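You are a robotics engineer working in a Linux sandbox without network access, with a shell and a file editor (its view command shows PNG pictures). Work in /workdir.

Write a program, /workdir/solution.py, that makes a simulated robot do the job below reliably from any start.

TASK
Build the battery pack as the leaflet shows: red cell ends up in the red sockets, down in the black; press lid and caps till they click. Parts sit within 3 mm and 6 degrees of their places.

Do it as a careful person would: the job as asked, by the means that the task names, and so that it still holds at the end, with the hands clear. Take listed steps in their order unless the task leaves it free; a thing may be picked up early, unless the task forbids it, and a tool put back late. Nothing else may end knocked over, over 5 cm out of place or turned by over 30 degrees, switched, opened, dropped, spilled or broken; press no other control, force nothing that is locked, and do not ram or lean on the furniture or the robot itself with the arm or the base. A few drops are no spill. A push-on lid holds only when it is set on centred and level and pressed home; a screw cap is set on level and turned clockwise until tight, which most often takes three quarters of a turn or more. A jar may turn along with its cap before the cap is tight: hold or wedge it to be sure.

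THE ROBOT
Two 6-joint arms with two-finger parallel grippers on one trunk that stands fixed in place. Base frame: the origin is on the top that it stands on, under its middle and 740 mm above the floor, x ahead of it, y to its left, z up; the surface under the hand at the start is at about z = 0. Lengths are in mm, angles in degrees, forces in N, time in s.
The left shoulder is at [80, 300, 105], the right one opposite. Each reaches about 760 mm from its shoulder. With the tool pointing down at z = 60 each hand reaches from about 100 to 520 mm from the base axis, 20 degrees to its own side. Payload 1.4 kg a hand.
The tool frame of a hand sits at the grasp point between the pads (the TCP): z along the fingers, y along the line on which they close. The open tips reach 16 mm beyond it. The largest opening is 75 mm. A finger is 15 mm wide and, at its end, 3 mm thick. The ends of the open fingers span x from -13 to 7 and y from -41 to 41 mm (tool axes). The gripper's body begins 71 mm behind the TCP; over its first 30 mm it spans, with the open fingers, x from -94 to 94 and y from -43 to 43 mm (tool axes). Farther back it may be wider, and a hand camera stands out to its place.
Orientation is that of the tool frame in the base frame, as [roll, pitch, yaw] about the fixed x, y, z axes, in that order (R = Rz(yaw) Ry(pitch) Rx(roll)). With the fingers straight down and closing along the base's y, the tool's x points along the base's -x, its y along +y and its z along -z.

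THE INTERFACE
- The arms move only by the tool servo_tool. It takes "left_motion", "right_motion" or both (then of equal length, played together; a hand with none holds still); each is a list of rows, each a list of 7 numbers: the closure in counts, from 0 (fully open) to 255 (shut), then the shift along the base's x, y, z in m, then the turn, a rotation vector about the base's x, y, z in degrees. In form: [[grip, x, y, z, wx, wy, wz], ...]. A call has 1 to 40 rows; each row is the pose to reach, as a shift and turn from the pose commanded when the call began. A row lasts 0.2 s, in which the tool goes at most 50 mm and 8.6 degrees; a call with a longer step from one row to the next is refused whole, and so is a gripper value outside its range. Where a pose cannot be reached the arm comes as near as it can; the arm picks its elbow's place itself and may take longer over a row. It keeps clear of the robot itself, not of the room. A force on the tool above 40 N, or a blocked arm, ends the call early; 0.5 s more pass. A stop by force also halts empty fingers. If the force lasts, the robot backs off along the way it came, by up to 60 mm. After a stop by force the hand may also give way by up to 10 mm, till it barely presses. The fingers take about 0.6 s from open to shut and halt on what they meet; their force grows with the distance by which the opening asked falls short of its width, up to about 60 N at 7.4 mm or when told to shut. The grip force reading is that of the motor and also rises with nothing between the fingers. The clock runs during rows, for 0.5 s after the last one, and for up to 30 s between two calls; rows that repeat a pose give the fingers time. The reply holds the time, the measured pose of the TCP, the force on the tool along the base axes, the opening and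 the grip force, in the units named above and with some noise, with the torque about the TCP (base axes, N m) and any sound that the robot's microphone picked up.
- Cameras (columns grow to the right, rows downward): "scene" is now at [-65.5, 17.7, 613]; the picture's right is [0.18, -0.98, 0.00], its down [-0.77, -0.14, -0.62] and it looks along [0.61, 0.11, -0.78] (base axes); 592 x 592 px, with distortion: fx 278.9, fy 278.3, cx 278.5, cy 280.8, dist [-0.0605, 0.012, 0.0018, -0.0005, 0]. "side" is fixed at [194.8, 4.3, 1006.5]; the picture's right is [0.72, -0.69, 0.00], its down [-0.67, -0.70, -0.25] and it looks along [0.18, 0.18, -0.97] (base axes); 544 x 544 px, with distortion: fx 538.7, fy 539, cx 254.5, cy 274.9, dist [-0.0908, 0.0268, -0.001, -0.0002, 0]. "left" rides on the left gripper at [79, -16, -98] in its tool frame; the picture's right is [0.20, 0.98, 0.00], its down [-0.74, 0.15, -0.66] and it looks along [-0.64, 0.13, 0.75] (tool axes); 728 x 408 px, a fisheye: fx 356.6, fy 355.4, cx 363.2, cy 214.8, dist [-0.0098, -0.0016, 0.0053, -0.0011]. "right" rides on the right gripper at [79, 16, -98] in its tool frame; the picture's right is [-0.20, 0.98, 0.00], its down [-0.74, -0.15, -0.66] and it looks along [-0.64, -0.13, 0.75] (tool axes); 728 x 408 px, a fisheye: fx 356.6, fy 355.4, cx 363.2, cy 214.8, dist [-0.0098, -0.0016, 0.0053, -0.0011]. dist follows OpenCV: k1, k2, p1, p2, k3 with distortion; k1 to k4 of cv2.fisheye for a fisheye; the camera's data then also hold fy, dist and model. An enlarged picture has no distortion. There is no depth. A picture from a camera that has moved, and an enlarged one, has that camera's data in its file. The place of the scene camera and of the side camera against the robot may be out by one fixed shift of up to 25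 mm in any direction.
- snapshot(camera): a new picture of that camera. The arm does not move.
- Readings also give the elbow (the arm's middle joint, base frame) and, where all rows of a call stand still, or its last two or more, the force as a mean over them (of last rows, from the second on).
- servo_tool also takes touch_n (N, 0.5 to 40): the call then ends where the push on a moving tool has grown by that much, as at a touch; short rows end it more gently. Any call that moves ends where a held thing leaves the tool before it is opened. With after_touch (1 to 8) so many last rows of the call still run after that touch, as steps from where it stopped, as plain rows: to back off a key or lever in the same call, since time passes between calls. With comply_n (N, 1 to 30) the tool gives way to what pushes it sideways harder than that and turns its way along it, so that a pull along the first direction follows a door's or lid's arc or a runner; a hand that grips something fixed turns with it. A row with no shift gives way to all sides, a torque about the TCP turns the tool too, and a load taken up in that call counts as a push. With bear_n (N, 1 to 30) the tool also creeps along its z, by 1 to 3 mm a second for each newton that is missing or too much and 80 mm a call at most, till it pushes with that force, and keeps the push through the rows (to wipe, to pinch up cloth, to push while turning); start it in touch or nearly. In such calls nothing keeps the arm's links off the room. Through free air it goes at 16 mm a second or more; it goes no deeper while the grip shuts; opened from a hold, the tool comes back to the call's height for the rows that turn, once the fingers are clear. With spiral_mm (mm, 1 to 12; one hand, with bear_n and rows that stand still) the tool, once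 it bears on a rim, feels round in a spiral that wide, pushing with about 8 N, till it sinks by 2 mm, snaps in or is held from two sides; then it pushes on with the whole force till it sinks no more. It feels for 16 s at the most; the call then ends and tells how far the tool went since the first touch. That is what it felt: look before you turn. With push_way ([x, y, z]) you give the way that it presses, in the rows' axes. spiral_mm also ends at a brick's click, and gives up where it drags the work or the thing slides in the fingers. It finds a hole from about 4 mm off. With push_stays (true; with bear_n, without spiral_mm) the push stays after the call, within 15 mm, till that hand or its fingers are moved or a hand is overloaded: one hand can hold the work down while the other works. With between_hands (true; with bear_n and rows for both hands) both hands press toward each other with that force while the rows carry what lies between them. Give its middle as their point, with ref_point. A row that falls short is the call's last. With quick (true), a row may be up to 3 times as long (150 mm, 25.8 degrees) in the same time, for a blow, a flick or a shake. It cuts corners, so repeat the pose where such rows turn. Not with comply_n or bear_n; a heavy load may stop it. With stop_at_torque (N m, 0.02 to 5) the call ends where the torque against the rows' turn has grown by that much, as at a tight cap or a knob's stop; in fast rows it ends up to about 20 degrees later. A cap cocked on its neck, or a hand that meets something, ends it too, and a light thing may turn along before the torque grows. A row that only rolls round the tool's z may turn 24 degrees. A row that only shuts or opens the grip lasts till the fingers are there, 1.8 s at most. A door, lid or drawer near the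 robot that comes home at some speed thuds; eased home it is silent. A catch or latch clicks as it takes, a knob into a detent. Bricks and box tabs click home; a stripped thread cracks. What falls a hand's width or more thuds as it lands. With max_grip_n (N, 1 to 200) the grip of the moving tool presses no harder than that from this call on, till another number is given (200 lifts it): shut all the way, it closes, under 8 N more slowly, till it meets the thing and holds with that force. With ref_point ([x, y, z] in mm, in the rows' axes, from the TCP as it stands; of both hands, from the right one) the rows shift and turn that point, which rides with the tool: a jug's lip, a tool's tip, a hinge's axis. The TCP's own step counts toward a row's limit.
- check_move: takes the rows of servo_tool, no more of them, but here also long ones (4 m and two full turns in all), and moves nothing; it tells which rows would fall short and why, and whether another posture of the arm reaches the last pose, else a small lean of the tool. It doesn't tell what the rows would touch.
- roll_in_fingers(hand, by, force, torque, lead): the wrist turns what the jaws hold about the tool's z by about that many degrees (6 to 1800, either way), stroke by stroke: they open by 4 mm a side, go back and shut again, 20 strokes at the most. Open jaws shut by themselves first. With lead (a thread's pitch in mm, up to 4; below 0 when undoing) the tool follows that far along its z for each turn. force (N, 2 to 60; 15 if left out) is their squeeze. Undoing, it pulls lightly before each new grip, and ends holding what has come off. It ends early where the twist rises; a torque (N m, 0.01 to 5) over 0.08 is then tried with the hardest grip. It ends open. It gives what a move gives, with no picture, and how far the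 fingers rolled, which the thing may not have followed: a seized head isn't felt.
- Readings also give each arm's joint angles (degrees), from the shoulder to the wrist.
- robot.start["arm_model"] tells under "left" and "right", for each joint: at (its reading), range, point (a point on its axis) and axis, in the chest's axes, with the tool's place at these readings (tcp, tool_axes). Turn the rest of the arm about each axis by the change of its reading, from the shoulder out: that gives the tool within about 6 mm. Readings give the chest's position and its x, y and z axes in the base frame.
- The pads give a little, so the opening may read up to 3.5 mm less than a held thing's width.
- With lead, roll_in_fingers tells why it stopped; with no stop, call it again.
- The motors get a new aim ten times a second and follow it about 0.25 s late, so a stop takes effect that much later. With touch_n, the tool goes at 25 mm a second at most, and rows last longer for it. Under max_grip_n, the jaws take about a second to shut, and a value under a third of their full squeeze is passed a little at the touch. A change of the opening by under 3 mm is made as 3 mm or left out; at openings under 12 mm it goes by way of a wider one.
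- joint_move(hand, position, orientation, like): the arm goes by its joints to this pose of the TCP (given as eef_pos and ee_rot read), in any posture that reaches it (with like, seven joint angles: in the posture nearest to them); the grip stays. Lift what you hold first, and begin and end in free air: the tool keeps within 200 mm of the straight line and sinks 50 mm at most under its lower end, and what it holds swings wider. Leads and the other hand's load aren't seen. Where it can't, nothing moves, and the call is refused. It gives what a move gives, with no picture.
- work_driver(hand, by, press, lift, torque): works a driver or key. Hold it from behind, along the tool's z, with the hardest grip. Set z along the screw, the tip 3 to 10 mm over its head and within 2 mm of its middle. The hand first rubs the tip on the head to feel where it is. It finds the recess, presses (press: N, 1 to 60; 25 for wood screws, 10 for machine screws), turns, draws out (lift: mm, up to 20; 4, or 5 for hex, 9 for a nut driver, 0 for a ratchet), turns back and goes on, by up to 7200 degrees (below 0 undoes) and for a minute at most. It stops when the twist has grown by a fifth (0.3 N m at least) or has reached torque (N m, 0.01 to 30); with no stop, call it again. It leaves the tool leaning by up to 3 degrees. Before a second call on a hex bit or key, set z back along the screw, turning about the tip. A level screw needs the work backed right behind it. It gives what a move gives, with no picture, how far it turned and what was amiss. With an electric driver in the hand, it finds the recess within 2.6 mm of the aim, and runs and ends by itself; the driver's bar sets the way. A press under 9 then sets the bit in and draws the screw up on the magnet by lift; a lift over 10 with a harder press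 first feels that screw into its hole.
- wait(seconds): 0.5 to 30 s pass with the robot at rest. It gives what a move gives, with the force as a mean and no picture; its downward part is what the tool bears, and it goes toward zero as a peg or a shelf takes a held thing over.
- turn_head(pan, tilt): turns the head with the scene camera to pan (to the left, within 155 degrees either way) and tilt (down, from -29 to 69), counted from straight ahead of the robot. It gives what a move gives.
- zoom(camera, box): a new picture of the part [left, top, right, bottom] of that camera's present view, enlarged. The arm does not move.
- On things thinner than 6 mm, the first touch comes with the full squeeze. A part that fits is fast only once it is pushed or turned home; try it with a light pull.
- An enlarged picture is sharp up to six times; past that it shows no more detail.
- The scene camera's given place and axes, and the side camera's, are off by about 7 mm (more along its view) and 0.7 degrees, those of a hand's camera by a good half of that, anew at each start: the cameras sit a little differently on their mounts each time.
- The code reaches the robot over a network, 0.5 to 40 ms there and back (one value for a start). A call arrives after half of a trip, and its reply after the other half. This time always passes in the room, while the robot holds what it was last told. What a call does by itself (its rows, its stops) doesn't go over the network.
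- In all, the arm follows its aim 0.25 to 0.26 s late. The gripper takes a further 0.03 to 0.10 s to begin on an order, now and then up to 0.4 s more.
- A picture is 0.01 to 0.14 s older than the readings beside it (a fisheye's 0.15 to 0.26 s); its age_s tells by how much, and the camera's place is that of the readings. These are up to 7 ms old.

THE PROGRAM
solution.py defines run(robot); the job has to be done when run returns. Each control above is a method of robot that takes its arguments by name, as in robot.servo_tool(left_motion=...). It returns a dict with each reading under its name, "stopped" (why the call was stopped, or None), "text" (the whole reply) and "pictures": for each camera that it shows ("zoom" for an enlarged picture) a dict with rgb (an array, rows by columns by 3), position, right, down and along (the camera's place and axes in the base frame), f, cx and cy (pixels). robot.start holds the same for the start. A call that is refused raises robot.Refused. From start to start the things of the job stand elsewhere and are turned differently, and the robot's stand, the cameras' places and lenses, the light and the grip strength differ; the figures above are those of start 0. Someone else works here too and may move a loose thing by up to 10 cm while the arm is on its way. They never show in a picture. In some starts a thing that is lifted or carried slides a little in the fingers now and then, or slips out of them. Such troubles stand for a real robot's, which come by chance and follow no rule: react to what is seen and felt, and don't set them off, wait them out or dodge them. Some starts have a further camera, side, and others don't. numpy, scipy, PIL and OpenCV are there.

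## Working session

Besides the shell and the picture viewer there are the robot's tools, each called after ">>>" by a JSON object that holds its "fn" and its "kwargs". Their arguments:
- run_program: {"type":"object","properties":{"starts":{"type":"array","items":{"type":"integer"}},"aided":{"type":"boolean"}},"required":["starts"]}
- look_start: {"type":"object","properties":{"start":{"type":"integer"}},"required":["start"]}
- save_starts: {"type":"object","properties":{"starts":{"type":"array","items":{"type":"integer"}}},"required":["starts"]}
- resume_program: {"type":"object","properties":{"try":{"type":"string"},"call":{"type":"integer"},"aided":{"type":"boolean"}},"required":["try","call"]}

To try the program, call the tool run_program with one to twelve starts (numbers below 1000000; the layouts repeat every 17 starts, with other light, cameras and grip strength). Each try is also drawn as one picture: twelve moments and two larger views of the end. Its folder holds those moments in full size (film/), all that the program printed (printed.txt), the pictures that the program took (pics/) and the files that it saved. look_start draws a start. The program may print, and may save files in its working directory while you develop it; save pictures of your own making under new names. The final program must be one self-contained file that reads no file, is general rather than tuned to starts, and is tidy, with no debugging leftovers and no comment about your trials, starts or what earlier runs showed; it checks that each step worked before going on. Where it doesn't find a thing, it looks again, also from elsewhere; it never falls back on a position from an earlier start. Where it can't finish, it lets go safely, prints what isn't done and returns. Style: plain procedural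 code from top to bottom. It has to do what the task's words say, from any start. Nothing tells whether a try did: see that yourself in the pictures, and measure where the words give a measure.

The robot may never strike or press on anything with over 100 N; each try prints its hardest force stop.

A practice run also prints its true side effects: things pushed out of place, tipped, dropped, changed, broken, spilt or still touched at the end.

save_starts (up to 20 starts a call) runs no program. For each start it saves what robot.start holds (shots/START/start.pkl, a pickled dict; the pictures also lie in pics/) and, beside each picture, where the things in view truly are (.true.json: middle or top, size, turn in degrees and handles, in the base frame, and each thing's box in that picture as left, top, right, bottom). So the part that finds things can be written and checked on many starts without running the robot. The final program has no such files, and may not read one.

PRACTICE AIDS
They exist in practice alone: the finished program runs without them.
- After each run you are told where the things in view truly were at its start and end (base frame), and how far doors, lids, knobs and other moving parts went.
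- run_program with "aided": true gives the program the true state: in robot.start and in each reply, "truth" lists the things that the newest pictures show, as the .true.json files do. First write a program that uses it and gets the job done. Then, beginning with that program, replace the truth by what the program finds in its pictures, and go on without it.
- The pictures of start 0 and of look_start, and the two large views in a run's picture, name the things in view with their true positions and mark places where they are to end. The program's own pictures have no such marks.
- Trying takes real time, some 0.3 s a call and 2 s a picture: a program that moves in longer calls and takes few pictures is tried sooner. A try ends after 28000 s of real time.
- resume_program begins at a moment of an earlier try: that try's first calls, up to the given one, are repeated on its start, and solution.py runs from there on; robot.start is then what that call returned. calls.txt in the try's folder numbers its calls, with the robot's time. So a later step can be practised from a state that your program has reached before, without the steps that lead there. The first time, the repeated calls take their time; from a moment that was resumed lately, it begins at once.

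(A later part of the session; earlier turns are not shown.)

```bash
cd /workdir/dev; ls -la; wc -l p*.py; cat p0_base.py p1_kin.py
```

```text
total 212
drwxr-xr-x 3 agent agent  4096 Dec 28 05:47 .
drwxr-xr-x 8 agent agent  4096 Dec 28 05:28 ..
drwxr-xr-x 2 agent agent  4096 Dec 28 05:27 __pycache__
-rw-r--r-- 1 agent agent 47708 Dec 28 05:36 cal17.pkl
-rw-r--r-- 1 agent agent  6273 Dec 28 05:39 dl.py
-rw-r--r-- 1 agent agent  3830 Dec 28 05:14 p0_base.py
-rw-r--r-- 1 agent agent  3284 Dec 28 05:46 p1_kin.py
-rw-r--r-- 1 agent agent  8611 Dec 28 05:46 p2_shapes.py
-rw-r--r-- 1 agent agent 12573 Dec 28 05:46 p3_fit.py
-rw-r--r-- 1 agent agent  6771 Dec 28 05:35 p4_belief.py
-rw-r--r-- 1 agent agent  2931 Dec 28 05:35 p5_look.py
-rw-r--r-- 1 agent agent 12742 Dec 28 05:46 p6_find.py
-rw-r--r-- 1 agent agent  8991 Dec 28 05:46 p7_room.py
-rw-r--r-- 1 agent agent 10321 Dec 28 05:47 p8_plan.py
-rw-r--r-- 1 agent agent   593 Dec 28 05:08 t1.py
-rw-r--r-- 1 agent agent   280 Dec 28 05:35 t10.py
-rw-r--r-- 1 agent agent  3596 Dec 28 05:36 t11.py
-rw-r--r-- 1 agent agent  1359 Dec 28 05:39 t12.py
-rw-r--r-- 1 agent agent   744 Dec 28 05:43 t13.py
-rw-r--r-- 1 agent agent  2274 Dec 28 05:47 t14.py
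-rw-r--r-- 1 agent agent   819 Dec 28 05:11 t2.py
-rw-r--r-- 1 agent agent   970 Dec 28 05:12 t3.py
-rw-r--r-- 1 agent agent   869 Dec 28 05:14 t4.py
-rw-r--r-- 1 agent agent  1520 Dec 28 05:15 t5.py
-rw-r--r-- 1 agent agent  1699 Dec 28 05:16 t6.py
-rw-r--r-- 1 agent agent  3179 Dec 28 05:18 t7.py
-rw-r--r-- 1 agent agent  1930 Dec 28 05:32 t8.py
-rw-r--r-- 1 agent agent  1212 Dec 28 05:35 t9.py
  127 p0_base.py
   75 p1_kin.py
  176 p2_shapes.py
  246 p3_fit.py
  180 p4_belief.py
   66 p5_look.py
  231 p6_find.py
  183 p7_room.py
  181 p8_plan.py
 1465 total
import numpy as np
import cv2
from scipy.spatial import ConvexHull
from scipy.spatial.transform import Rotation

EX, EY, EZ = np.eye(3)


# ---------------------------------------------------------------- poses (4 x 4, mm)

def unit(v):
    v = np.asarray(v, float)
    return v / np.maximum(np.linalg.norm(v, axis=-1, keepdims=True), 1e-12)


def pose(R=None, p=(0, 0, 0)):
    T = np.eye(4)
    if R is not None:
        T[:3, :3] = R
    T[:3, 3] = p
    return T


def shift(x, y, z):
    return pose(None, (x, y, z))


def turn(axis, degrees):
    return pose(Rotation.from_rotvec(unit(axis) * np.radians(degrees)).as_matrix())


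def flat(x, y, yaw, z=0.0):
    return shift(x, y, z) @ turn(EZ, yaw)


def inv(T):
    return np.linalg.inv(T)


def apply(T, points):
    return np.asarray(points, float) @ T[:3, :3].T + T[:3, 3]


def rotvec(R):
    return Rotation.from_matrix(R[..., :3, :3]).as_rotvec(degrees=True)


def twist(v):
    """Pose from a shift (mm) and a rotation vector (degrees)."""
    return pose(Rotation.from_rotvec(v[3:], degrees=True).as_matrix(), v[:3])


def untwist(T):
    return np.r_[T[:3, 3], rotvec(T)]


def gap(A, B):
    """Distance and angle between two poses."""
    return np.linalg.norm(A[:3, 3] - B[:3, 3]), np.linalg.norm(rotvec(A[:3, :3] @ B[:3, :3].T))


def yaw_of(T):
    return np.degrees(np.arctan2(T[1, 0], T[0, 0]))


def angle(a, b):
    return np.degrees(np.arccos(np.clip(np.sum(unit(a) * unit(b), axis=-1), -1, 1)))


def wrap(a, period=360.0):
    return (a + period / 2) % period - period / 2


def blend(A, B, t):
    R = Rotation.from_rotvec(t * rotvec(B[:3, :3] @ A[:3, :3].T), degrees=True).as_matrix() @ A[:3, :3]
    return pose(R, A[:3, 3] + t * (B[:3, 3] - A[:3, 3]))


# ---------------------------------------------------------------- cameras

def camera_pose(pic):
    U, _, Vt = np.linalg.svd(np.c_[pic["right"], pic["down"], pic["along"]])
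    return pose(U @ Vt, pic["position"])


def project(pic, P):
    """Pixels of points that are given in the camera's frame."""
    x, y, z = P[..., 0], P[..., 1], P[..., 2]
    k = pic.get("dist")
    if pic.get("model") == "fisheye":
        r = np.maximum(np.hypot(x, y), 1e-9)
        t = np.minimum(np.arctan2(r, z), 1.6)
        t2 = t * t
        s = t * (1 + t2 * (k[0] + t2 * (k[1] + t2 * (k[2] + t2 * k[3])))) / r
        u, v = x * s, y * s
    else:
        z = np.maximum(z, 1e-3)
        u, v = np.clip(x / z, -50, 50), np.clip(y / z, -50, 50)
        if k is not None:
            r2 = np.minimum(u * u + v * v, 4.0)
            s = 1 + r2 * (k[0] + r2 * (k[1] + r2 * k[4]))
            u, v = (u * s + 2 * k[2] * u * v + k[3] * (r2 + 2 * u * u),
                    v * s + k[2] * (r2 + 2 * v * v) + 2 * k[3] * u * v)
    return np.stack([pic["f"] * u + pic["cx"], pic.get("fy", pic["f"]) * v + pic["cy"]], -1)


def rays(pic, pixels):
    """Unit directions, in the camera's frame, of the given pixels."""
    pixels = np.asarray(pixels, float).reshape(-1, 1, 2)
    K = np.array([[pic["f"], 0, pic["cx"]], [0, pic.get("fy", pic["f"]), pic["cy"]], [0, 0, 1]])
    if pic.get("model") == "fisheye":
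        uv = (pixels[:, 0] - K[:2, 2]) / K[[0, 1], [0, 1]]
        d = np.maximum(np.linalg.norm(uv, axis=1), 1e-9)
        t, k = d.copy(), pic["dist"]
        for _ in range(6):
            t2 = t * t
            t = d / (1 + t2 * (k[0] + t2 * (k[1] + t2 * (k[2] + t2 * k[3]))))
        return np.c_[uv * (np.sin(t) / d)[:, None], np.cos(t)]
    uv = cv2.undistortPoints(pixels, K, np.asarray(pic.get("dist", np.zeros(5)), float))[:, 0]
    return unit(np.c_[uv, np.ones(len(uv))])


def on_level(pic, C, pixels, z):
    """Where pixels of a camera at pose C meet the level z."""
    d = rays(pic, pixels) @ C[:3, :3].T
    return C[:3, 3] + d * ((z - C[2, 3]) / np.minimum(d[:, 2], -1e-3))[:, None]


# ---------------------------------------------------------------- the arms' kinematics
# Joints as used here: swing, shoulder, elbow, wrist pitch, wrist yaw, roll; alike for both arms.

HANDS = ("left", "right")
FOOT = {"left": np.array([60.0, 300.0, 105.0]), "right": np.array([60.0, -300.0, 105.0])}
SIGN = {"left": -1.0, "right": 1.0}
SHOULDER_OUT, UPPER_ARM, FOREARM, FOREARM_UP, WRIST = 20.0, 264.0, 245.0, 60.0, 73.95
TCP_AT = np.array([44.0, 0.0, 166.3])
LIMITS = {"left": np.array([[-173, -88, 2, -88, -88, -118], [148, 118, 175, 88, 88, 118]], float),
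          "right": np.array([[-148, -88, 2, -88, -88, -118], [173, 118, 175, 88, 88, 118]], float)}


def joints_of(hand, reading):
    q, s = reading[hand + "_joint angles"], SIGN[hand]
    return np.array([s * q[0], q[1], q[3], q[4], s * (q[5] - 90), s * q[6]])


def pose_of(hand, reading):
    return pose(Rotation.from_euler("xyz", reading[hand + "_ee_rot"], degrees=True).as_matrix(),
                reading[hand + "_eef_pos"])


def spin(axis, degrees):
    a = np.radians(degrees)
    R = np.zeros(np.shape(a) + (3, 3))
    i, j = (axis + 1) % 3, (axis + 2) % 3
    R[..., axis, axis] = 1
    R[..., i, i] = R[..., j, j] = np.cos(a)
    R[..., j, i] = np.sin(a)
    R[..., i, j] = -R[..., j, i]
    return R


def links(hand, q):
    """Frames of upper arm, forearm, wrist and tool, for one or many postures."""
    q = np.asarray(q, float)
    F = np.zeros(q.shape[:-1] + (4, 4, 4))
    F[..., 3, 3] = 1
    R = spin(2, q[..., 0])
    p = FOOT[hand] + R[..., 0] * SHOULDER_OUT
    for i, step in enumerate(([0, 0, UPPER_ARM], [-FOREARM_UP, 0, FOREARM], [0, 0, WRIST])):
        R = R @ spin(1, q[..., i + 1])
        F[..., i, :3, :3], F[..., i, :3, 3] = R, p
        p = p + R @ np.array(step, float)
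    R = R @ spin(0, q[..., 4]) @ spin(2, q[..., 5])
    F[..., 3, :3, :3], F[..., 3, :3, 3] = R, p + R @ TCP_AT
    return F


def forward(hand, q):
    return links(hand, q)[..., 3, :, :]


def backward(hand, T, offsets=np.zeros(6)):
    """Postures for one or many tool poses, and the degrees left to the nearest limit (below 0: out of reach)."""
    R = T[..., :3, :3]
    w = T[..., :3, 3] - R @ TCP_AT - FOOT[hand]
    swing = np.degrees(np.arctan2(w[..., 1], w[..., 0]))
    M = spin(2, -swing) @ R
    yaw = np.degrees(np.arcsin(np.clip(-M[..., 1, 2], -1, 1)))
    roll = np.degrees(np.arctan2(M[..., 1, 0], M[..., 1, 1]))
    pitch = np.arctan2(M[..., 0, 2], M[..., 2, 2])
    x = np.hypot(w[..., 0], w[..., 1]) - SHOULDER_OUT - WRIST * np.sin(pitch)
    z = w[..., 2] - WRIST * np.cos(pitch)
    fore = np.hypot(FOREARM, FOREARM_UP)
    c = (x * x + z * z - UPPER_ARM ** 2 - fore ** 2) / (2 * UPPER_ARM * fore)
    bend = np.arccos(np.clip(c, -1, 1))
    shoulder = np.degrees(np.arctan2(x, z) - np.arctan2(fore * np.sin(bend), UPPER_ARM + fore * np.cos(bend)))
    elbow = np.degrees(bend + np.arctan2(FOREARM_UP, FOREARM))
    q = np.stack([swing, shoulder, elbow, wrap(np.degrees(pitch) - shoulder - elbow), yaw, roll], -1) - offsets
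    room = np.minimum(q - LIMITS[hand][0], LIMITS[hand][1] - q).min(-1)
    room = np.minimum(room, np.where(c > 1, -10 - 100 * (c - 1), (np.degrees(bend) - max(offsets[2], 0) - 10) / 2))
    return q, np.minimum(room, (np.hypot(w[..., 0], w[..., 1]) - 30) / 4)
```

```bash
cd /workdir/dev; cat p2_shapes.py p3_fit.py
```

```text
# ---------------------------------------------------------------- shapes: lists of painted convex solids

PAINTS = ("table", "grey", "black", "red", "teal", "yellow", "orange", "green", "silver", "gold", "wood",
          "grip", "white", "ink", "any")
PAINT = {name: i for i, name in enumerate(PAINTS)}


def solid(paint, points, mark=False):
    """A convex solid with its faces and with points along its edges. A mark is a print or a hole, for the eye only."""
    points = np.asarray(points, float)
    hull = ConvexHull(points)
    faces = hull.equations
    edges = []
    for i, corners in enumerate(hull.simplices):
        for k, j in enumerate(hull.neighbors[i]):
            a, b = points[np.delete(corners, k)]
            length = np.linalg.norm(b - a)
            if j > i and faces[i, :3] @ faces[j, :3] < 0.9995 and length > 0.4:
                n = max(1, int(length / 1.2))
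                edges += [np.r_[a + (b - a) * (m + 0.5) / n, (b - a) / length, faces[i, :3], faces[j, :3]]
                          for m in range(n)]
    middle = (points.min(0) + points.max(0)) / 2
    faces = faces[np.unique(faces.round(4), axis=0, return_index=True)[1]]
    return dict(paint=PAINT[paint], mark=mark, points=points[hull.vertices], edges=np.array(edges), faces=faces,
                middle=middle, radius=np.linalg.norm(points - middle, axis=1).max())


def circle(x, y, r, n=24):
    a = np.arange(n) * 2 * np.pi / n
    return np.c_[np.cos(a), np.sin(a)] * r * (1 + np.pi ** 2 / 3 / n ** 2) + [x, y]


def oblong(x, y, length, width, r=0.0):
    a = np.radians([0, 45, 90])
    arc = np.c_[length / 2 - r + r * np.cos(a), width / 2 - r + r * np.sin(a)]
    return np.unique(np.vstack([arc * [i, j] for i in (1, -1) for j in (1, -1)]), axis=0) + [x, y]


def at_height(outline, z):
    return np.c_[outline, np.full(len(outline), float(z))]


def prism(paint, outline, low, high, frame=np.eye(4), mark=False):
    return solid(paint, apply(frame, np.vstack([at_height(outline, low), at_height(outline, high)])), mark)


def mark(paint, outline, z, frame=np.eye(4)):
    s = prism(paint, outline, z - 0.01, z + 0.01, frame, True)
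    s["edges"] = s["edges"][(apply(inv(frame), s["edges"][:, :3])[:, 2] - z) * np.sign(z) > 0]
    return s


def lathe(paint, profile, x=0.0, y=0.0):
    return solid(paint, np.vstack([at_height(circle(x, y, r), z) for r, z in profile]))


def box(paint, x, y, z, r=0.0):
    return prism(paint, oblong(np.mean(x), np.mean(y), x[1] - x[0], y[1] - y[0], r), *z)


def rod(paint, a, b, r):
    axis = unit(np.subtract(b, a))
    x = unit(np.cross(axis, [0.3, 0.5, 0.8]))
    return prism(paint, circle(0, 0, r, 12), 0, np.linalg.norm(np.subtract(b, a)), pose(np.c_[x, np.cross(axis, x), axis], a))


def shape(solids):
    points = np.vstack([s["points"] for s in solids])
    middle = (points.min(0) + points.max(0)) / 2
    return dict(solids=solids, edges=np.vstack([s["edges"] for s in solids]), middle=middle, points=points,
                radius=np.linalg.norm(points - middle, axis=1).max())


DECK, POST_TOP, PEG_X, SLOT_X, TERMINAL_X, ROW_Y = 25.0, 85.6, 82.0, 108.0, -107.0, 18.0
COLUMNS = (-51.0, -17.0, 17.0, 51.0)
RACK_HOLES = [(x, y) for x in (-54.0, -18.0, 18.0, 54.0) for y in (-20.0, 20.0)]


def holder_shape():
    s = [prism("grey", oblong(0, 0, 247.8, 71.8, 3), 3, DECK), mark("black", oblong(SLOT_X, 0, 5, 47.5), DECK + 0.02)]
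    for x in COLUMNS:
        s += [mark("red", circle(x, -ROW_Y, 14.5), DECK + 0.02), mark("black", circle(x, -ROW_Y, 10.75), DECK + 0.05),
              mark("black", circle(x, ROW_Y, 14.5), DECK + 0.02)]
    for side, paint in ((-1, "red"), (1, "black")):
        s += [mark(paint, circle(TERMINAL_X, side * ROW_Y, 12.5), DECK + 0.02),
              prism("any", circle(TERMINAL_X, side * ROW_Y, 4, 12), DECK, DECK + 9.6),
              prism("grey", oblong(side * PEG_X, 0, 12, 26, 2), DECK, POST_TOP),
              prism("grey", circle(side * PEG_X, 0, 4, 12), POST_TOP, 93.9)]
    return shape(s)


def cell_shape():
    """Origin in the middle, z toward the red end."""
    return shape([lathe("teal", [(8.2, -32.5), (9, -31.7), (9, 22.5)]), lathe("red", [(9, 22.5), (9, 31.7), (8.2, 32.5)]),
                  mark("silver", circle(0, 0, 3.2), 32.52), mark("silver", circle(0, 0, 7), -32.52)])


def bridge_shape():
    screws = [prism("any", circle(0, y, 2.7, 8), 12, 13.5, mark=True) for y in (-22, 22)]
    return shape([prism("yellow", oblong(0, 0, 26, 62, 3), 0, 12), prism("yellow", oblong(0, 0, 14, 30, 2), 12, 22)] + screws)


def board_shape():
    """Origin in the middle of the contact edge, z toward the heat sink, x across its thickness."""
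    face = pose(np.c_[EY, EZ, EX])
    outline = np.array([[-20, 0], [20, 0], [22, 2], [22, 56], [-22, 56], [-22, 2]], float)
    s = [prism("green", outline, -1.2, 1.2, face), prism("any", oblong(0, 44.4, 32, 20.4), -7, 7, face)]
    for side in (-1, 1):
        s += [mark("gold", oblong(0, 6.5, 35.2, 9), side * 1.23, face),
              mark("silver", oblong(0, 44.4, 32, 20.4), side * 7.02, face)]
        s += [prism("black", oblong(y, 27, 8, 7), side * 1.2, side * 2.4, face, True) for y in (-11, 0, 11)]
    return shape(s)


def lid_shape():
    s = [prism("orange", oblong(0, 0, 186, 40, 5), 0, 10)]
    s += [mark("any", oblong(x, 0, 3.4, 25.6), z) for x in range(-56, 57, 8) for z in (-0.02, 10.02)]
    s += [mark("black", circle(x, 0, 4.5), z) for x in (-PEG_X, PEG_X) for z in (-0.02, 10.02)]
    return shape(s)


def cap_shape(paint):
    """Origin in the middle, z toward the closed end."""
    return shape([lathe(paint, [(9, -11), (9, 8), (7, 11)]), mark("black", circle(0, 0, 5), -11.02)])


def leaflet_shape():
    """Origin under the middle of its lower edge, x out of its printed face. The wall is behind it."""
    face = shift(0, 0, 6) @ turn(EY, -30) @ pose(np.c_[EY, EZ, EX])
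    s = [prism("white", oblong(0, 148.5, 420, 297), -3, 1, face),
         solid("any", [[x, y, z] for y in (-150, 150) for x, z in ((-10, 0), (-190, 0), (-125, 200))]),
         mark("black", oblong(100, 48, 181, 54), 1.06, face), mark("orange", oblong(101, 48, 134, 29), 1.09, face),
         mark("any", oblong(101, 48, 100, 46), 1.075, face), mark("any", oblong(-100, 281, 206, 22), 1.03, face)]
    for u, v in ((-150, 212), (-52, 212), (48, 212), (147, 212), (-165, 122), (-52, 124), (70, 120), (-100, 46)):
        s += [mark("any", oblong(u, v + 4, 94, 56, 20), 1.03, face), mark("ink", oblong(u, v - 2, 52, 18), 1.06, face)]
    return shape(s)


SHAPES = dict(leaflet=leaflet_shape(),
    holder=holder_shape(), cell=cell_shape(), bridge=bridge_shape(), board=board_shape(), lid=lid_shape(),
    red_cap=cap_shape("red"), black_cap=cap_shape("black"),
    stand=shape([prism("wood", oblong(0, 0, 50, 70, 3), 0, 20), mark("black", oblong(0, 0, 3.6, 46.4), 20.02)]),
    rack=shape([prism("wood", oblong(0, 0, 152, 80, 3), 0, 25)] + [mark("any", circle(x, y, 10.5), 25.02) for x, y in RACK_HOLES]))



def fingers_shape(opening):
    """In the tool frame."""
    s = []
    for side in (-1, 1):
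        rings = [[[x, side * (opening / 2 + y), z] for x in (heel, 6.5) for y in (0.09 + 0.048 * (16 - z), outer)]
                 for z, heel, outer in FINGER]
        s += [solid("grip", a + b) for a, b in zip(rings, rings[1:])]
    return shape(s + [box("any", (-96, 8), (-max(opening / 2 + 27, 45), max(opening / 2 + 27, 45)), (-95, -64))])


FINGER = ((16, -6.2, 3.17), (-10.4, -29.7, 7.67), (-53.8, -68.5, 25.4), (-71, -95, 25.4))


def link_shapes(hand):
    """Upper arm, forearm, wrist and the gripper without its fingers."""
    y = 17 * SIGN[hand]
    return [shape([rod("any", (0, -46, 0), (0, 46, 0), 36), box("any", (-28, 28), (-32, 32), (20, 290), 8)]),
            shape([box("any", (-90, 32), (-50, 50), (-32, 70), 8), box("any", (-88, -32), (-32, 32), (60, 220), 8),
                   rod("any", (-60, -45, 245), (-60, 45, 245), 33)]),
            shape([box("any", (-92, 34), (-32, 32), (20, 106), 8)]),
            shape([rod("any", (-44, 0, -150), (-44, 0, -95), 32), box("any", (-98, -70), (-22, 22), (-126, -95)),
                   box("any", (84, 102), (y - 14, y + 14), (-124, -102)), rod("any", (-18, 0, -126), (85, y, -115), 7)])]


LINKS = {hand: link_shapes(hand) for hand in HANDS}
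STANDS = shape([rod("any", (0, 0, 0), (0, 0, 12), 58), box("any", (-32, 32), (-32, 32), (0, 60)),
                rod("any", (0, 0, 30), (-130, 0, 560), 18)]
               + [box("any", (24, 96), (y - 101, y + 101), (0, 20)) for y in (-300, 300)]
               + [rod("any", (60, y, 0), (60, y, 75), 40) for y in (-300, 300)])

# ---------------------------------------------------------------- fitting shapes to pictures
# A scene is a list of (shape, pose in the world). Colours are brightness and two tints, as logarithms
# and relative to the bench top.

COLOURS = np.array([
    [-0.03, 0.0, 0.0, 0.22, 0.035, 0.06],
    [-0.88, -0.05, -0.19, 0.30, 0.045, 0.08],
    [-1.40, -0.06, -0.20, 0.28, 0.06, 0.09],
    [-0.72, 0.88, 0.32, 0.32, 0.19, 0.13],
    [-0.78, -0.55, -0.36, 0.32, 0.20, 0.11],
    [-0.33, 0.17, 0.76, 0.30, 0.07, 0.20],
    [-0.35, 0.64, 0.50, 0.28, 0.12, 0.13],
    [-0.85, -0.60, -0.08, 0.35, 0.20, 0.09],
    [-0.30, -0.03, -0.14, 0.50, 0.04, 0.07],
    [-0.40, 0.09, 0.38, 0.50, 0.09, 0.18],
    [-0.35, 0.28, 0.28, 0.30, 0.08, 0.09],
    [-1.20, -0.05, -0.18, 0.35, 0.06, 0.10],
    [0.10, -0.02, -0.10, 0.24, 0.03, 0.055],
    [-0.80, 0.0, -0.05, 0.28, 0.30, 0.30],
    [-0.60, 0.0, 0.0, 0.80, 0.30, 0.40]])
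TINTS = np.array([[1 / 3, 1, 0.5], [1 / 3, -1, 0.5], [1 / 3, 0, -1]], np.float32)


def tints(rgb):
    return np.log(np.asarray(rgb, np.float32) + 6) @ TINTS


def likeness(colours, paint):
    """How well colours go with the given paints, from 0 to 1."""
    c = COLOURS[paint]
    return np.exp(-0.25 * np.sum(((colours - c[..., :3]) / c[..., 3:]) ** 2, -1))


def sample(image, pixels):
    p = pixels.reshape(pixels.shape[0], -1, 2).astype(np.float32)
    out = cv2.remap(image, p[..., 0], p[..., 1], cv2.INTER_LINEAR, borderMode=cv2.BORDER_REPLICATE)
    return out.reshape(pixels.shape[:-1] + image.shape[2:])


def in_picture(pic, pixels, border=4):
    h, w = pic["rgb"].shape[:2]
    ok = np.all((pixels > border) & (pixels < [w - 1 - border, h - 1 - border]), -1)
    if pic.get("model") == "fisheye":
        ok &= np.hypot(pixels[..., 0] - w / 2, pixels[..., 1] - h / 2) < 0.5 * w - border
    return ok


def cast(scene, origin, directions):
    """For each ray: distance, paint and number of the body that it meets (the bench top is -1), and the face's normal."""
    down = directions[:, 2] < -1e-3
    depth = np.where(down, -origin[2] / np.where(down, directions[:, 2], -1), 1e5)
    paint = np.where(down, PAINT["table"], PAINT["any"])
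    body = np.full(len(depth), -1)
    normal = np.tile(EZ, (len(depth), 1))
    for number, (form, T) in enumerate(scene):
        o, all_d = (origin - T[:3, 3]) @ T[:3, :3], directions @ T[:3, :3]
        c = form["middle"] - o
        near = np.flatnonzero(c @ c - np.maximum(all_d @ c, 0) ** 2 < form["radius"] ** 2)
        if not len(near):
            continue
        d = all_d[near]
        for s in form["solids"]:
            c = s["middle"] - o
            k = np.flatnonzero(c @ c - np.maximum(d @ c, 0) ** 2 < s["radius"] ** 2)
            if not len(k):
                continue
            slope = d[k] @ s["faces"][:, :3].T
            t = -(s["faces"][:, :3] @ o + s["faces"][:, 3]) / np.where(np.abs(slope) < 1e-9, 1e-9, slope)
            enter = np.where(slope < 0, t, -np.inf)
            face = enter.argmax(1)
            first, k = enter.max(1), near[k]
            hit = (first <= np.where(slope >= 0, t, np.inf).min(1)) & (first > 0) & (first < depth[k])
            k = k[hit]
            depth[k], paint[k], body[k] = first[hit], s["paint"], number
            normal[k] = s["faces"][face[hit], :3] @ T[:3, :3].T
    return depth, paint, body, normal


def develop(pic, C, scene, white=None):
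    """Adds to a picture its colours relative to the bench top."""
    pic["fine"] = cv2.GaussianBlur(pic["rgb"].astype(np.float32), (0, 0), 0.7)
    colours = tints(pic["fine"])
    if white is None:
        h, w = colours.shape[:2]
        px = np.mgrid[8:w:14, 8:h:14].reshape(2, -1).T
        px = px[in_picture(pic, px)]
        d = rays(pic, px) @ C[:3, :3].T
        depth, paint = cast(scene, C[:3, 3], d)[:2]
        reach = np.linalg.norm((C[:3, 3] + d * depth[:, None])[:, :2] - [330, 0], axis=1)
        c = colours[px[:, 1], px[:, 0]]
        weight = np.where((paint == PAINT["table"]) & (reach < 600), 1.0, 0.02)
        weight *= np.exp(-0.5 * np.sum(((c - BENCH[:3]) / BENCH[3:]) ** 2, 1)) + 1e-9
        close = np.exp(-0.5 * np.sum(((c[:, None] - c[::3]) / [0.12, 0.025, 0.035]) ** 2, -1)) * weight[:, None]
        best = close[:, close.sum(0).argmax()]
        white = best @ c / best.sum()
    pic["white"], pic["colours"] = white, colours - white.astype(np.float32)
    return pic


BENCH = np.array([4.9, 0.08, 0.28, 0.6, 0.10, 0.12])


def visible_edges(pic, C, scene, movers, most=500):
    """Points on the movers' edges that the camera should see, with the paint on either side."""
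    eye, view, found = C[:3, 3], inv(C), []
    for number in movers:
        form, T = scene[number]
        e = form["edges"]
        to_eye = apply(inv(T), eye) - e[:, :3]
        a, b = np.sum(e[:, 6:9] * to_eye, 1) > 0, np.sum(e[:, 9:12] * to_eye, 1) > 0
        e = e[(a != b) | (a & b & (np.sum(e[:, 6:9] * e[:, 9:12], 1) < 0.6))]
        found.append(np.c_[apply(T, e[:, :3]), e[:, 3:6] @ T[:3, :3].T, np.full(len(e), number)])
    e = np.vstack(found)
    P = apply(view, e[:, :3])
    px = project(pic, P)
    along = (project(pic, apply(view, e[:, :3] + 0.1 * e[:, 3:6])) - px) * 10
    scale = pic["f"] / np.linalg.norm(P, axis=1)
    keep = np.flatnonzero(in_picture(pic, px) & (P[:, 2] > 5) & (np.linalg.norm(along, axis=1) > 0.25 * scale))
    keep = keep[np.unique(np.floor(px[keep] / 3) @ [1, 4096], return_index=True)[1]]
    keep = keep[np.random.default_rng(0).permutation(len(keep))[:2 * most]]
    if not len(keep):
        return None
    e, px, n = e[keep], px[keep], unit(along[keep]) @ [[0, 1], [-1, 0]]
    d = rays(pic, np.vstack([px - 1.5 * n, px + 1.5 * n, px])) @ C[:3, :3].T
    depth, paint, body, normal = (v.reshape((3, -1) + v.shape[1:]) for v in cast(scene, eye, d))
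    distance = np.linalg.norm(e[:, :3] - eye, axis=1)
    flip = depth[0] > depth[1]
    own = body[:2] == e[:, 6]
    hidden = np.any(~np.isin(body[:2], movers) & (depth[:2] < distance - 6), 0)
    shade = (paint[0] == paint[1]) & (np.sum(normal[0] * normal[1], 1) < 0.6)
    ok = (depth[2] > distance - 0.8) & own.any(0) & ~hidden & ((paint[0] != paint[1]) | shade)
    flip = np.where(own[0] == own[1], flip, own[1])
    edges = dict(P=e[:, :3], px=px, n=np.where(flip[:, None], -n, n), inside=np.where(flip, paint[1], paint[0]),
                 outside=np.where(flip, paint[0], paint[1]), body=e[:, 6].astype(int))
    ok = np.flatnonzero(ok)[:most]
    return {k: v[ok] for k, v in edges.items()} if len(ok) >= 8 else None


def pixel_slopes(pic, C, F, P):
    """How pixels move with a small twist, about frame F, of what they show."""
    local, M = apply(inv(F), P), inv(C) @ F
    px = project(pic, apply(M, local))
    return np.stack([(project(pic, apply(M @ twist(v), local)) - px) / 0.02 for v in 0.02 * np.eye(6)], -1)


def contrast(edges):
    """Weights for the colour step at each edge, and its expected size."""
    a, b = COLOURS[edges["inside"]], COLOURS[edges["outside"]]
    step = a[:, :3] - b[:, :3]
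    weight = step / [0.25, 0.12, 0.14] ** np.array(2.0)
    size = np.sqrt(np.sum(weight * step, 1))
    return weight / np.maximum(size, 1e-6)[:, None], size


def rough_search(pic, edges, J, cov, rounds=4, draws=300):
    """The likeliest twist within a broad prior, by drawing many and narrowing down."""
    rng = np.random.default_rng(1)
    weight, size = contrast(edges)
    k = np.flatnonzero((size > 1.2) & (edges["inside"] != PAINT["any"]) & (edges["outside"] != PAINT["any"]))[:160]
    if len(k) < 6:
        return np.zeros(6), 0.0
    px, n, J, weight, size = edges["px"][k], edges["n"][k], J[k], weight[k], size[k]
    values, vectors = np.linalg.eigh(cov)
    root = vectors * np.sqrt(np.maximum(values, 0))
    mean, spread, best, top = np.zeros(6), np.eye(6), np.zeros(6), 0.0
    for _ in range(rounds):
        u = rng.multivariate_normal(mean, spread, draws)
        u[0] = best
        moved = np.einsum("nij,dj->dni", J, u @ root.T)
        width = np.clip(0.3 * np.median(np.sqrt(np.sum(moved.var(0), -1))), 2.0, 5.0)
        inner, outer = sample(pic["colours"], px + moved - width * n), sample(pic["colours"], px + moved + width * n)
        fits = np.clip(np.sum((inner - outer) * weight, -1) / (0.6 * size), -0.3, 1)
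        fits *= (0.25 + 0.75 * likeness(inner, edges["inside"][k])) * (0.6 + 0.4 * likeness(outer, edges["outside"][k]))
        score = (fits * in_picture(pic, px + moved)).mean(1) - 0.002 * np.sum(u * u, 1)
        order = np.argsort(-score)[:max(12, draws // 20)]
        best, top = u[order[0]], score[order[0]]
        mean = 0.5 * (best + u[order].mean(0))
        spread = 0.8 * (u[order] - mean).T @ (u[order] - mean) / len(order) + 0.1 * spread
    return root @ best, top


def find_edges(pic, edges, px, reach):
    """For each edge point: how far along its normal the picture shows that edge, and how clearly."""
    steps = np.arange(-reach - 2.5, reach + 2.51, 0.5)
    line = px[:, None] + edges["n"][:, None] * steps[:, None]
    side = edges["n"][:, None] @ [[0, 1], [-1, 0]]
    rgb = (sample(pic["fine"], line - side) + sample(pic["fine"], line) + sample(pic["fine"], line + side)) / 3
    colours = tints(rgb) - pic["white"]
    weight, size = contrast(edges)
    step = colours[:, :-10] - colours[:, 10:]
    step = 0.3 * step + 0.7 * (colours[:, 3:-7] - colours[:, 7:-3]) * 1.5
    unknown = (size < 0.7) | (edges["inside"] == PAINT["any"]) | (edges["outside"] == PAINT["any"])
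    strength = np.where(unknown[:, None], np.linalg.norm(step / [0.25, 0.12, 0.14], axis=-1),
                        np.sum(step * weight[:, None], -1))
    clear = np.clip(strength / np.where(unknown, 1.5, np.clip(0.6 * size, 0.8, 4.0))[:, None], 0, None)
    fits = ((0.2 + 0.8 * likeness(colours[:, :-10], edges["inside"][:, None]) ** 0.5)
            * (0.6 + 0.4 * likeness(colours[:, 10:], edges["outside"][:, None]) ** 0.5))
    rows = np.arange(len(px))
    at = np.argmax(np.sqrt(clear) * fits * np.exp(-0.3 * (steps[5:-5] / reach) ** 2), 1)
    slope = np.einsum("nsk,nk->ns", rgb[:, 3:-5] - rgb[:, 5:-3], unit(rgb[rows, at + 2] - rgb[rows, at + 8]))
    slope = np.c_[slope[:, 0], slope, slope[:, -1]]
    near = np.abs(np.arange(slope.shape[1]) - (at + 2)[:, None]) <= 2
    near[:, [0, -1]] = False
    peak = np.argmax(np.where(near, slope, -1e9), 1)
    a, b, c = slope[rows, peak - 1], slope[rows, peak], slope[rows, peak + 1]
    offset = steps[0] + 0.5 * (peak + 3 + np.clip(0.5 * (c - a) / np.maximum(2 * b - a - c, 1e-3), -1, 1))
    trust = np.clip((clear[rows, at] - 0.2) / 0.5, 0, 1) * np.clip(fits[rows, at] / 0.6, 0, 1)
    trust *= (b >= np.maximum(a, c)) * in_picture(pic, px)
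    return offset, trust, unknown


def fit(pic, C, scene, movers, F, cov, search=True):
    """Moves the movers as one until their edges lie on the picture's. The twist is about frame F and has the
    prior covariance cov. Gives the twist, its information matrix and the share of edges that were found."""
    scene, start, v = list(scene), [scene[i][1] for i in movers], np.zeros(6)
    stiffness = np.linalg.inv(cov + 1e-8 * np.eye(6))
    for stage, reaches in enumerate(((), (5, 3.5), (2.5, 2))):
        if stage == 0 and not search:
            continue
        now = F @ twist(v)
        for i, T in zip(movers, start):
            scene[i] = (scene[i][0], now @ inv(F) @ T)
        edges = visible_edges(pic, C, scene, movers)
        if edges is None:
            return None
        J = pixel_slopes(pic, C, now, edges["P"])
        if stage == 0:
            v = rough_search(pic, edges, J, cov)[0]
            continue
        local, A = apply(inv(now), edges["P"]), np.einsum("ni,nij->nj", edges["n"], J)
        for reach in reaches:
            offset, trust, unknown = find_edges(pic, edges, project(pic, apply(inv(C) @ F @ twist(v), local)), reach)
            dv = np.zeros(6)
            for tolerance in np.array([0.8, 0.5, 0.35, 0.3]) * reach:
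                w = trust * np.where(unknown, 0.4, 1.0) / (1 + ((offset - A @ dv) / tolerance) ** 2) ** 2
                w *= 4.0 * min(1.0, 40 / max(w.sum(), 1))
                info = A.T @ (A * w[:, None])
                dv = np.linalg.solve(info + stiffness, A.T @ (w * offset) - stiffness @ v)
            v = v + dv
    left = offset - A @ dv
    found = trust * (np.abs(left) < 1.2)
    count = np.where(unknown, 0.15, 1.0)
    return dict(twist=v, info=info, pull=A.T @ (w * left), share=found @ count / count.sum(), count=count.sum(),
                edges=edges, left=left, found=found, move=F @ twist(v) @ inv(F))
```

```bash
cd /workdir/dev; cat p4_belief.py p5_look.py
```

```text
# ---------------------------------------------------------------- what is believed, and how well
# One Kalman filter holds the errors of both arms, of the cameras and of the things' poses. An arm's errors are
# a twist of its foot, and for each joint an offset, a sag under load and a backlash, and a rest that drifts.

NOW = {}
THINGS = []
ERROR = {}
ARMS = {}
BELIEF = dict(cov=np.zeros((0, 0)), rows={})
DRIFT = np.array([0.7, 0.7, 0.7, 0.13, 0.13, 0.13])
ARM_SPREAD = np.r_[3, 3, 3, 0.5, 0.5, 0.5, [2.5] * 6, 0, 0.15, 0.25, 0.6, 0.6, 0, 0.15, 0.03, 0.03, 0.05, 0.08, 0.08, DRIFT]


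def variances(*spread):
    return np.diag(np.square(np.hstack(spread), dtype=float))


def enlist(name, cov):
    """Forgets how well the named errors were known, and starts them anew."""
    if name not in BELIEF["rows"]:
        n = len(BELIEF["cov"])
        BELIEF["rows"][name], BELIEF["cov"] = slice(n, n + len(cov)), np.pad(BELIEF["cov"], (0, len(cov)))
    k, P = BELIEF["rows"][name], BELIEF["cov"]
    P[k], P[:, k] = 0, 0
    P[k, k] = cov


def loosen(thing, cov):
    k = BELIEF["rows"][thing["name"]]
    BELIEF["cov"][k, k] += cov


def begin(start):
    NOW.update(start)
    ERROR["scene"] = np.zeros(9)
    enlist("scene", variances([10] * 3, 5, 5, 8, [0.6] * 3))
    for hand in HANDS:
        tool = pose_of(hand, start)
        ERROR[hand], ERROR[hand + " camera"] = np.zeros(30), np.zeros(6)
        enlist(hand, variances(ARM_SPREAD))
        enlist(hand + " camera", variances([3.2] * 3, [0.35] * 3))
        ARMS[hand] = dict(read=tool, lash=np.zeros(6), grip=0.0, mount=inv(tool) @ camera_pose(start["pictures"][hand]))


def note_pose(hand, read):
    """Takes a new reading of the tool's pose. The farther the arm went, the less is known of its drift."""
    distance, degrees = gap(ARMS[hand]["read"], read)
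    keep = np.exp(-distance / 300 - degrees / 60)
    k, P = np.arange(BELIEF["rows"][hand].stop - 6, BELIEF["rows"][hand].stop), BELIEF["cov"]
    P[k] *= keep
    P[:, k] *= keep
    P[k, k] += (1 - keep ** 2) * DRIFT ** 2
    ERROR[hand][24:] *= keep
    ARMS[hand]["read"] = read


def lever(F):
    """Turns a small twist about frame F into the same twist about the base frame."""
    R = F[:3, :3]
    return np.block([[R, np.radians(np.cross(F[:3, 3], R.T).T)], [np.zeros((3, 3)), R]])


def joint_axes(hand, q):
    """Twist of each joint about the base frame, and the torque of the arm's weight on it."""
    F = links(hand, q)
    P, wrist = F[:, :3, 3], apply(F[3], -TCP_AT)
    axes = np.array([EZ, F[0, :3, 1], F[0, :3, 1], F[0, :3, 1], F[2, :3, 0], F[3, :3, 2]])
    points = np.array([FOOT[hand], P[0], P[1], P[2], wrist, wrist])
    weights = np.array([(P[0] + P[1]) / 2, (P[1] + P[2]) / 2, P[2], apply(F[3], [-44, 0, -130])])
    carried = np.array([0.012, 0.010, 0.004, 0.009]) * (np.arange(4) >= np.array([0, 0, 1, 3, 3, 3])[:, None])
    moment = carried @ weights - carried.sum(1)[:, None] * points
    return np.vstack([np.radians(np.cross(points, axes)).T, axes.T]), np.sum(np.cross(moment, -EZ) * axes, 1)


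def true_links(hand, read=None):
    """Where the links truly are when the tool's pose reads so."""
    e, read = ERROR[hand], ARMS[hand]["read"] if read is None else read
    q = backward(hand, read)[0]
    F = links(hand, q + e[6:12] + e[12:18] * joint_axes(hand, q)[1] + e[18:24] * ARMS[hand]["lash"])
    F[3] = F[3] @ twist(e[24:])
    return shift(*FOOT[hand]) @ twist(e[:6]) @ shift(*-FOOT[hand]) @ F


def tool_of(hand):
    return true_links(hand)[3]


def reading_for(hand, T):
    """What the tool's pose has to read for the tool to be truly at T."""
    read = T @ inv(tool_of(hand)) @ ARMS[hand]["read"]
    for _ in range(4):
        read = T @ inv(true_links(hand, read)[3]) @ read
    return read


def frame_of(carrier):
    if carrier is None:
        return np.eye(4)
    return tool_of(carrier) if carrier in HANDS else place_of(named(carrier))


def place_of(thing):
    return frame_of(thing["on"]) @ thing["T"]


def named(name):
    return next((thing for thing in THINGS if thing["name"] == name), None)


def eye_of(pic):
    if pic["camera"] in HANDS:
        hand = pic["camera"]
        return tool_of(hand) @ ARMS[hand]["mount"] @ twist(ERROR[hand + " camera"])
    return shift(*ERROR["scene"][:3]) @ camera_pose(pic) @ twist(ERROR["scene"][3:])


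def slopes(name):
    """How the pose of a tool or a thing changes, as a twist about the base frame, with all the errors."""
    H = np.zeros((6, len(BELIEF["cov"])))
    if name in HANDS:
        J, torque = joint_axes(name, backward(name, ARMS[name]["read"])[0])
        H[:, BELIEF["rows"][name]] = np.hstack([lever(shift(*FOOT[name])), J, J * torque, J * ARMS[name]["lash"],
                                                lever(tool_of(name))])
    elif name is not None:
        thing = named(name)
        H = slopes(thing["on"])
        H[:, BELIEF["rows"][name]] = lever(frame_of(thing["on"]) @ shift(*thing["T"][:3, 3]))
    return H


def eye_slopes(pic):
    camera = pic["camera"]
    H = slopes(camera if camera in HANDS else None)
    if camera in HANDS:
        H[:, BELIEF["rows"][camera + " camera"]] = lever(eye_of(pic))
    else:
        H[:, BELIEF["rows"]["scene"]] = np.hstack([np.eye(6, 3), lever(eye_of(pic))])
    return H


def nudged(T, e):
    return pose(twist(e)[:3, :3] @ T[:3, :3], T[:3, 3] + e[:3])


def correct(H, info, pull):
    """Takes in a measurement of H times the errors, given by its information matrix and vector."""
    P = BELIEF["cov"]
    gain = P @ H.T @ np.linalg.inv(np.eye(len(H)) + info @ H @ P @ H.T)
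    step = gain @ pull
    P = P - gain @ info @ H @ P
    BELIEF["cov"] = (P + P.T) / 2
    for name in ERROR:
        ERROR[name] += step[BELIEF["rows"][name]]
    for thing in THINGS:
        thing["T"] = nudged(thing["T"], step[BELIEF["rows"][thing["name"]]])


def doubt(a, b, F):
    """Covariance of the pose of a against b, as a twist about frame F."""
    H = inv(lever(F)) @ (slopes(a) - slopes(b))
    return H @ BELIEF["cov"] @ H.T


def hand_over(thing, carrier):
    """From now on the thing rides on a hand, on another thing or (None) on the bench."""
    T, before = place_of(thing), slopes(thing["name"])
    thing["on"], thing["T"] = carrier, inv(frame_of(carrier)) @ T
    A = np.eye(len(BELIEF["cov"]))
    A[BELIEF["rows"][thing["name"]]] = inv(lever(frame_of(carrier) @ shift(*thing["T"][:3, 3]))) @ (before - slopes(carrier))
    BELIEF["cov"] = A @ BELIEF["cov"] @ A.T


def add_thing(kind, T, cov, on=None):
    names = [kind] + ["%s %d" % (kind, n) for n in range(2, 40)]
    thing = dict(name=next(name for name in names if not named(name)), kind=kind, T=T, on=on, seat=None)
    THINGS.append(thing)
    enlist(thing["name"], cov)
    return thing


# ---------------------------------------------------------------- looking at known things

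ROUND = ("cell", "red_cap", "black_cap")
FINGERS = {}


def fingers_of(hand):
    opening = round(2 * max(NOW[hand + "_grip_width"], 0)) / 2
    if opening not in FINGERS:
        FINGERS[opening] = fingers_shape(opening)
    return FINGERS[opening]


def whole_scene():
    """The things in their order, then both hands' fingers, then the rest of the robot."""
    frames = {hand: true_links(hand) for hand in HANDS}
    carriers = {None: np.eye(4), **{hand: frames[hand][3] for hand in HANDS}}
    carriers.update({t["name"]: t["T"] for t in THINGS if t["on"] is None})
    return ([(SHAPES[t["kind"]], carriers[t["on"]] @ t["T"]) for t in THINGS]
            + [(fingers_of(hand), frames[hand][3]) for hand in HANDS]
            + [part for hand in HANDS for part in zip(LINKS[hand], frames[hand])] + [(STANDS, np.eye(4))])


def number_of(thing):
    return [t["name"] for t in THINGS].index(thing["name"])


def roughness(pic, C, F, radius):
    """Covariance of what a fit gets wrong however many edges it finds, about frame F."""
    sight = (F[:3, 3] - C[:3, 3]) @ F[:3, :3]
    blur = 0.1 + 0.25 * np.linalg.norm(sight) / pic["f"]
    R = variances([blur] * 3, [np.degrees(0.7 * blur / radius)] * 3)
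    R[:3, :3] += np.outer(sight, sight) * (0.7 * blur / radius) ** 2
    return R


def examine(pic, thing, slack=None):
    """Fits a thing, or the fingers of a hand, to a picture. Changes nothing that is believed."""
    scene, C = whole_scene(), eye_of(pic)
    name = thing if thing in HANDS else thing["name"]
    number = len(THINGS) + HANDS.index(name) if name in HANDS else number_of(thing)
    form, T = scene[number]
    F = T if name in HANDS else T @ shift(*form["middle"])
    H = inv(lever(F)) @ (slopes(name) - eye_slopes(pic))
    free = np.diag([1, 1, 1, 1, 1, float(name in HANDS or thing["kind"] not in ROUND)])
    rough = roughness(pic, C, F, form["radius"])
    expected = free @ (H @ BELIEF["cov"] @ H.T + rough) @ free
    cov = 2 * expected + (0 if slack is None else free @ slack @ free)
    J = pixel_slopes(pic, C, F, apply(T, form["points"][::7]))
    seen = fit(pic, C, scene, [number], F, cov, search=np.einsum("nij,jk,nik->n", J, cov, J).mean() > 2.5 ** 2)
    if seen is None:
        return None
    info, pull = free @ seen["info"] @ free, free @ (seen["info"] @ seen["twist"] + seen["pull"])
    soften = np.linalg.inv(np.eye(6) + info @ rough)
    shrink = np.linalg.inv(np.eye(6) + info @ expected)
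    v = seen["twist"]
    seen.update(H=H, F=F, T=seen["move"] @ T, info=soften @ info, pull=soften @ pull, surprise=v @ shrink @ info @ v,
                cov=np.linalg.inv(soften @ info + np.linalg.inv(cov + 1e-8 * np.eye(6))))
    return seen


def absorb(seen):
    weight = min(1.0, 12 / max(seen["surprise"], 1e-6))
    correct(seen["H"], weight * seen["info"], weight * seen["pull"])
```

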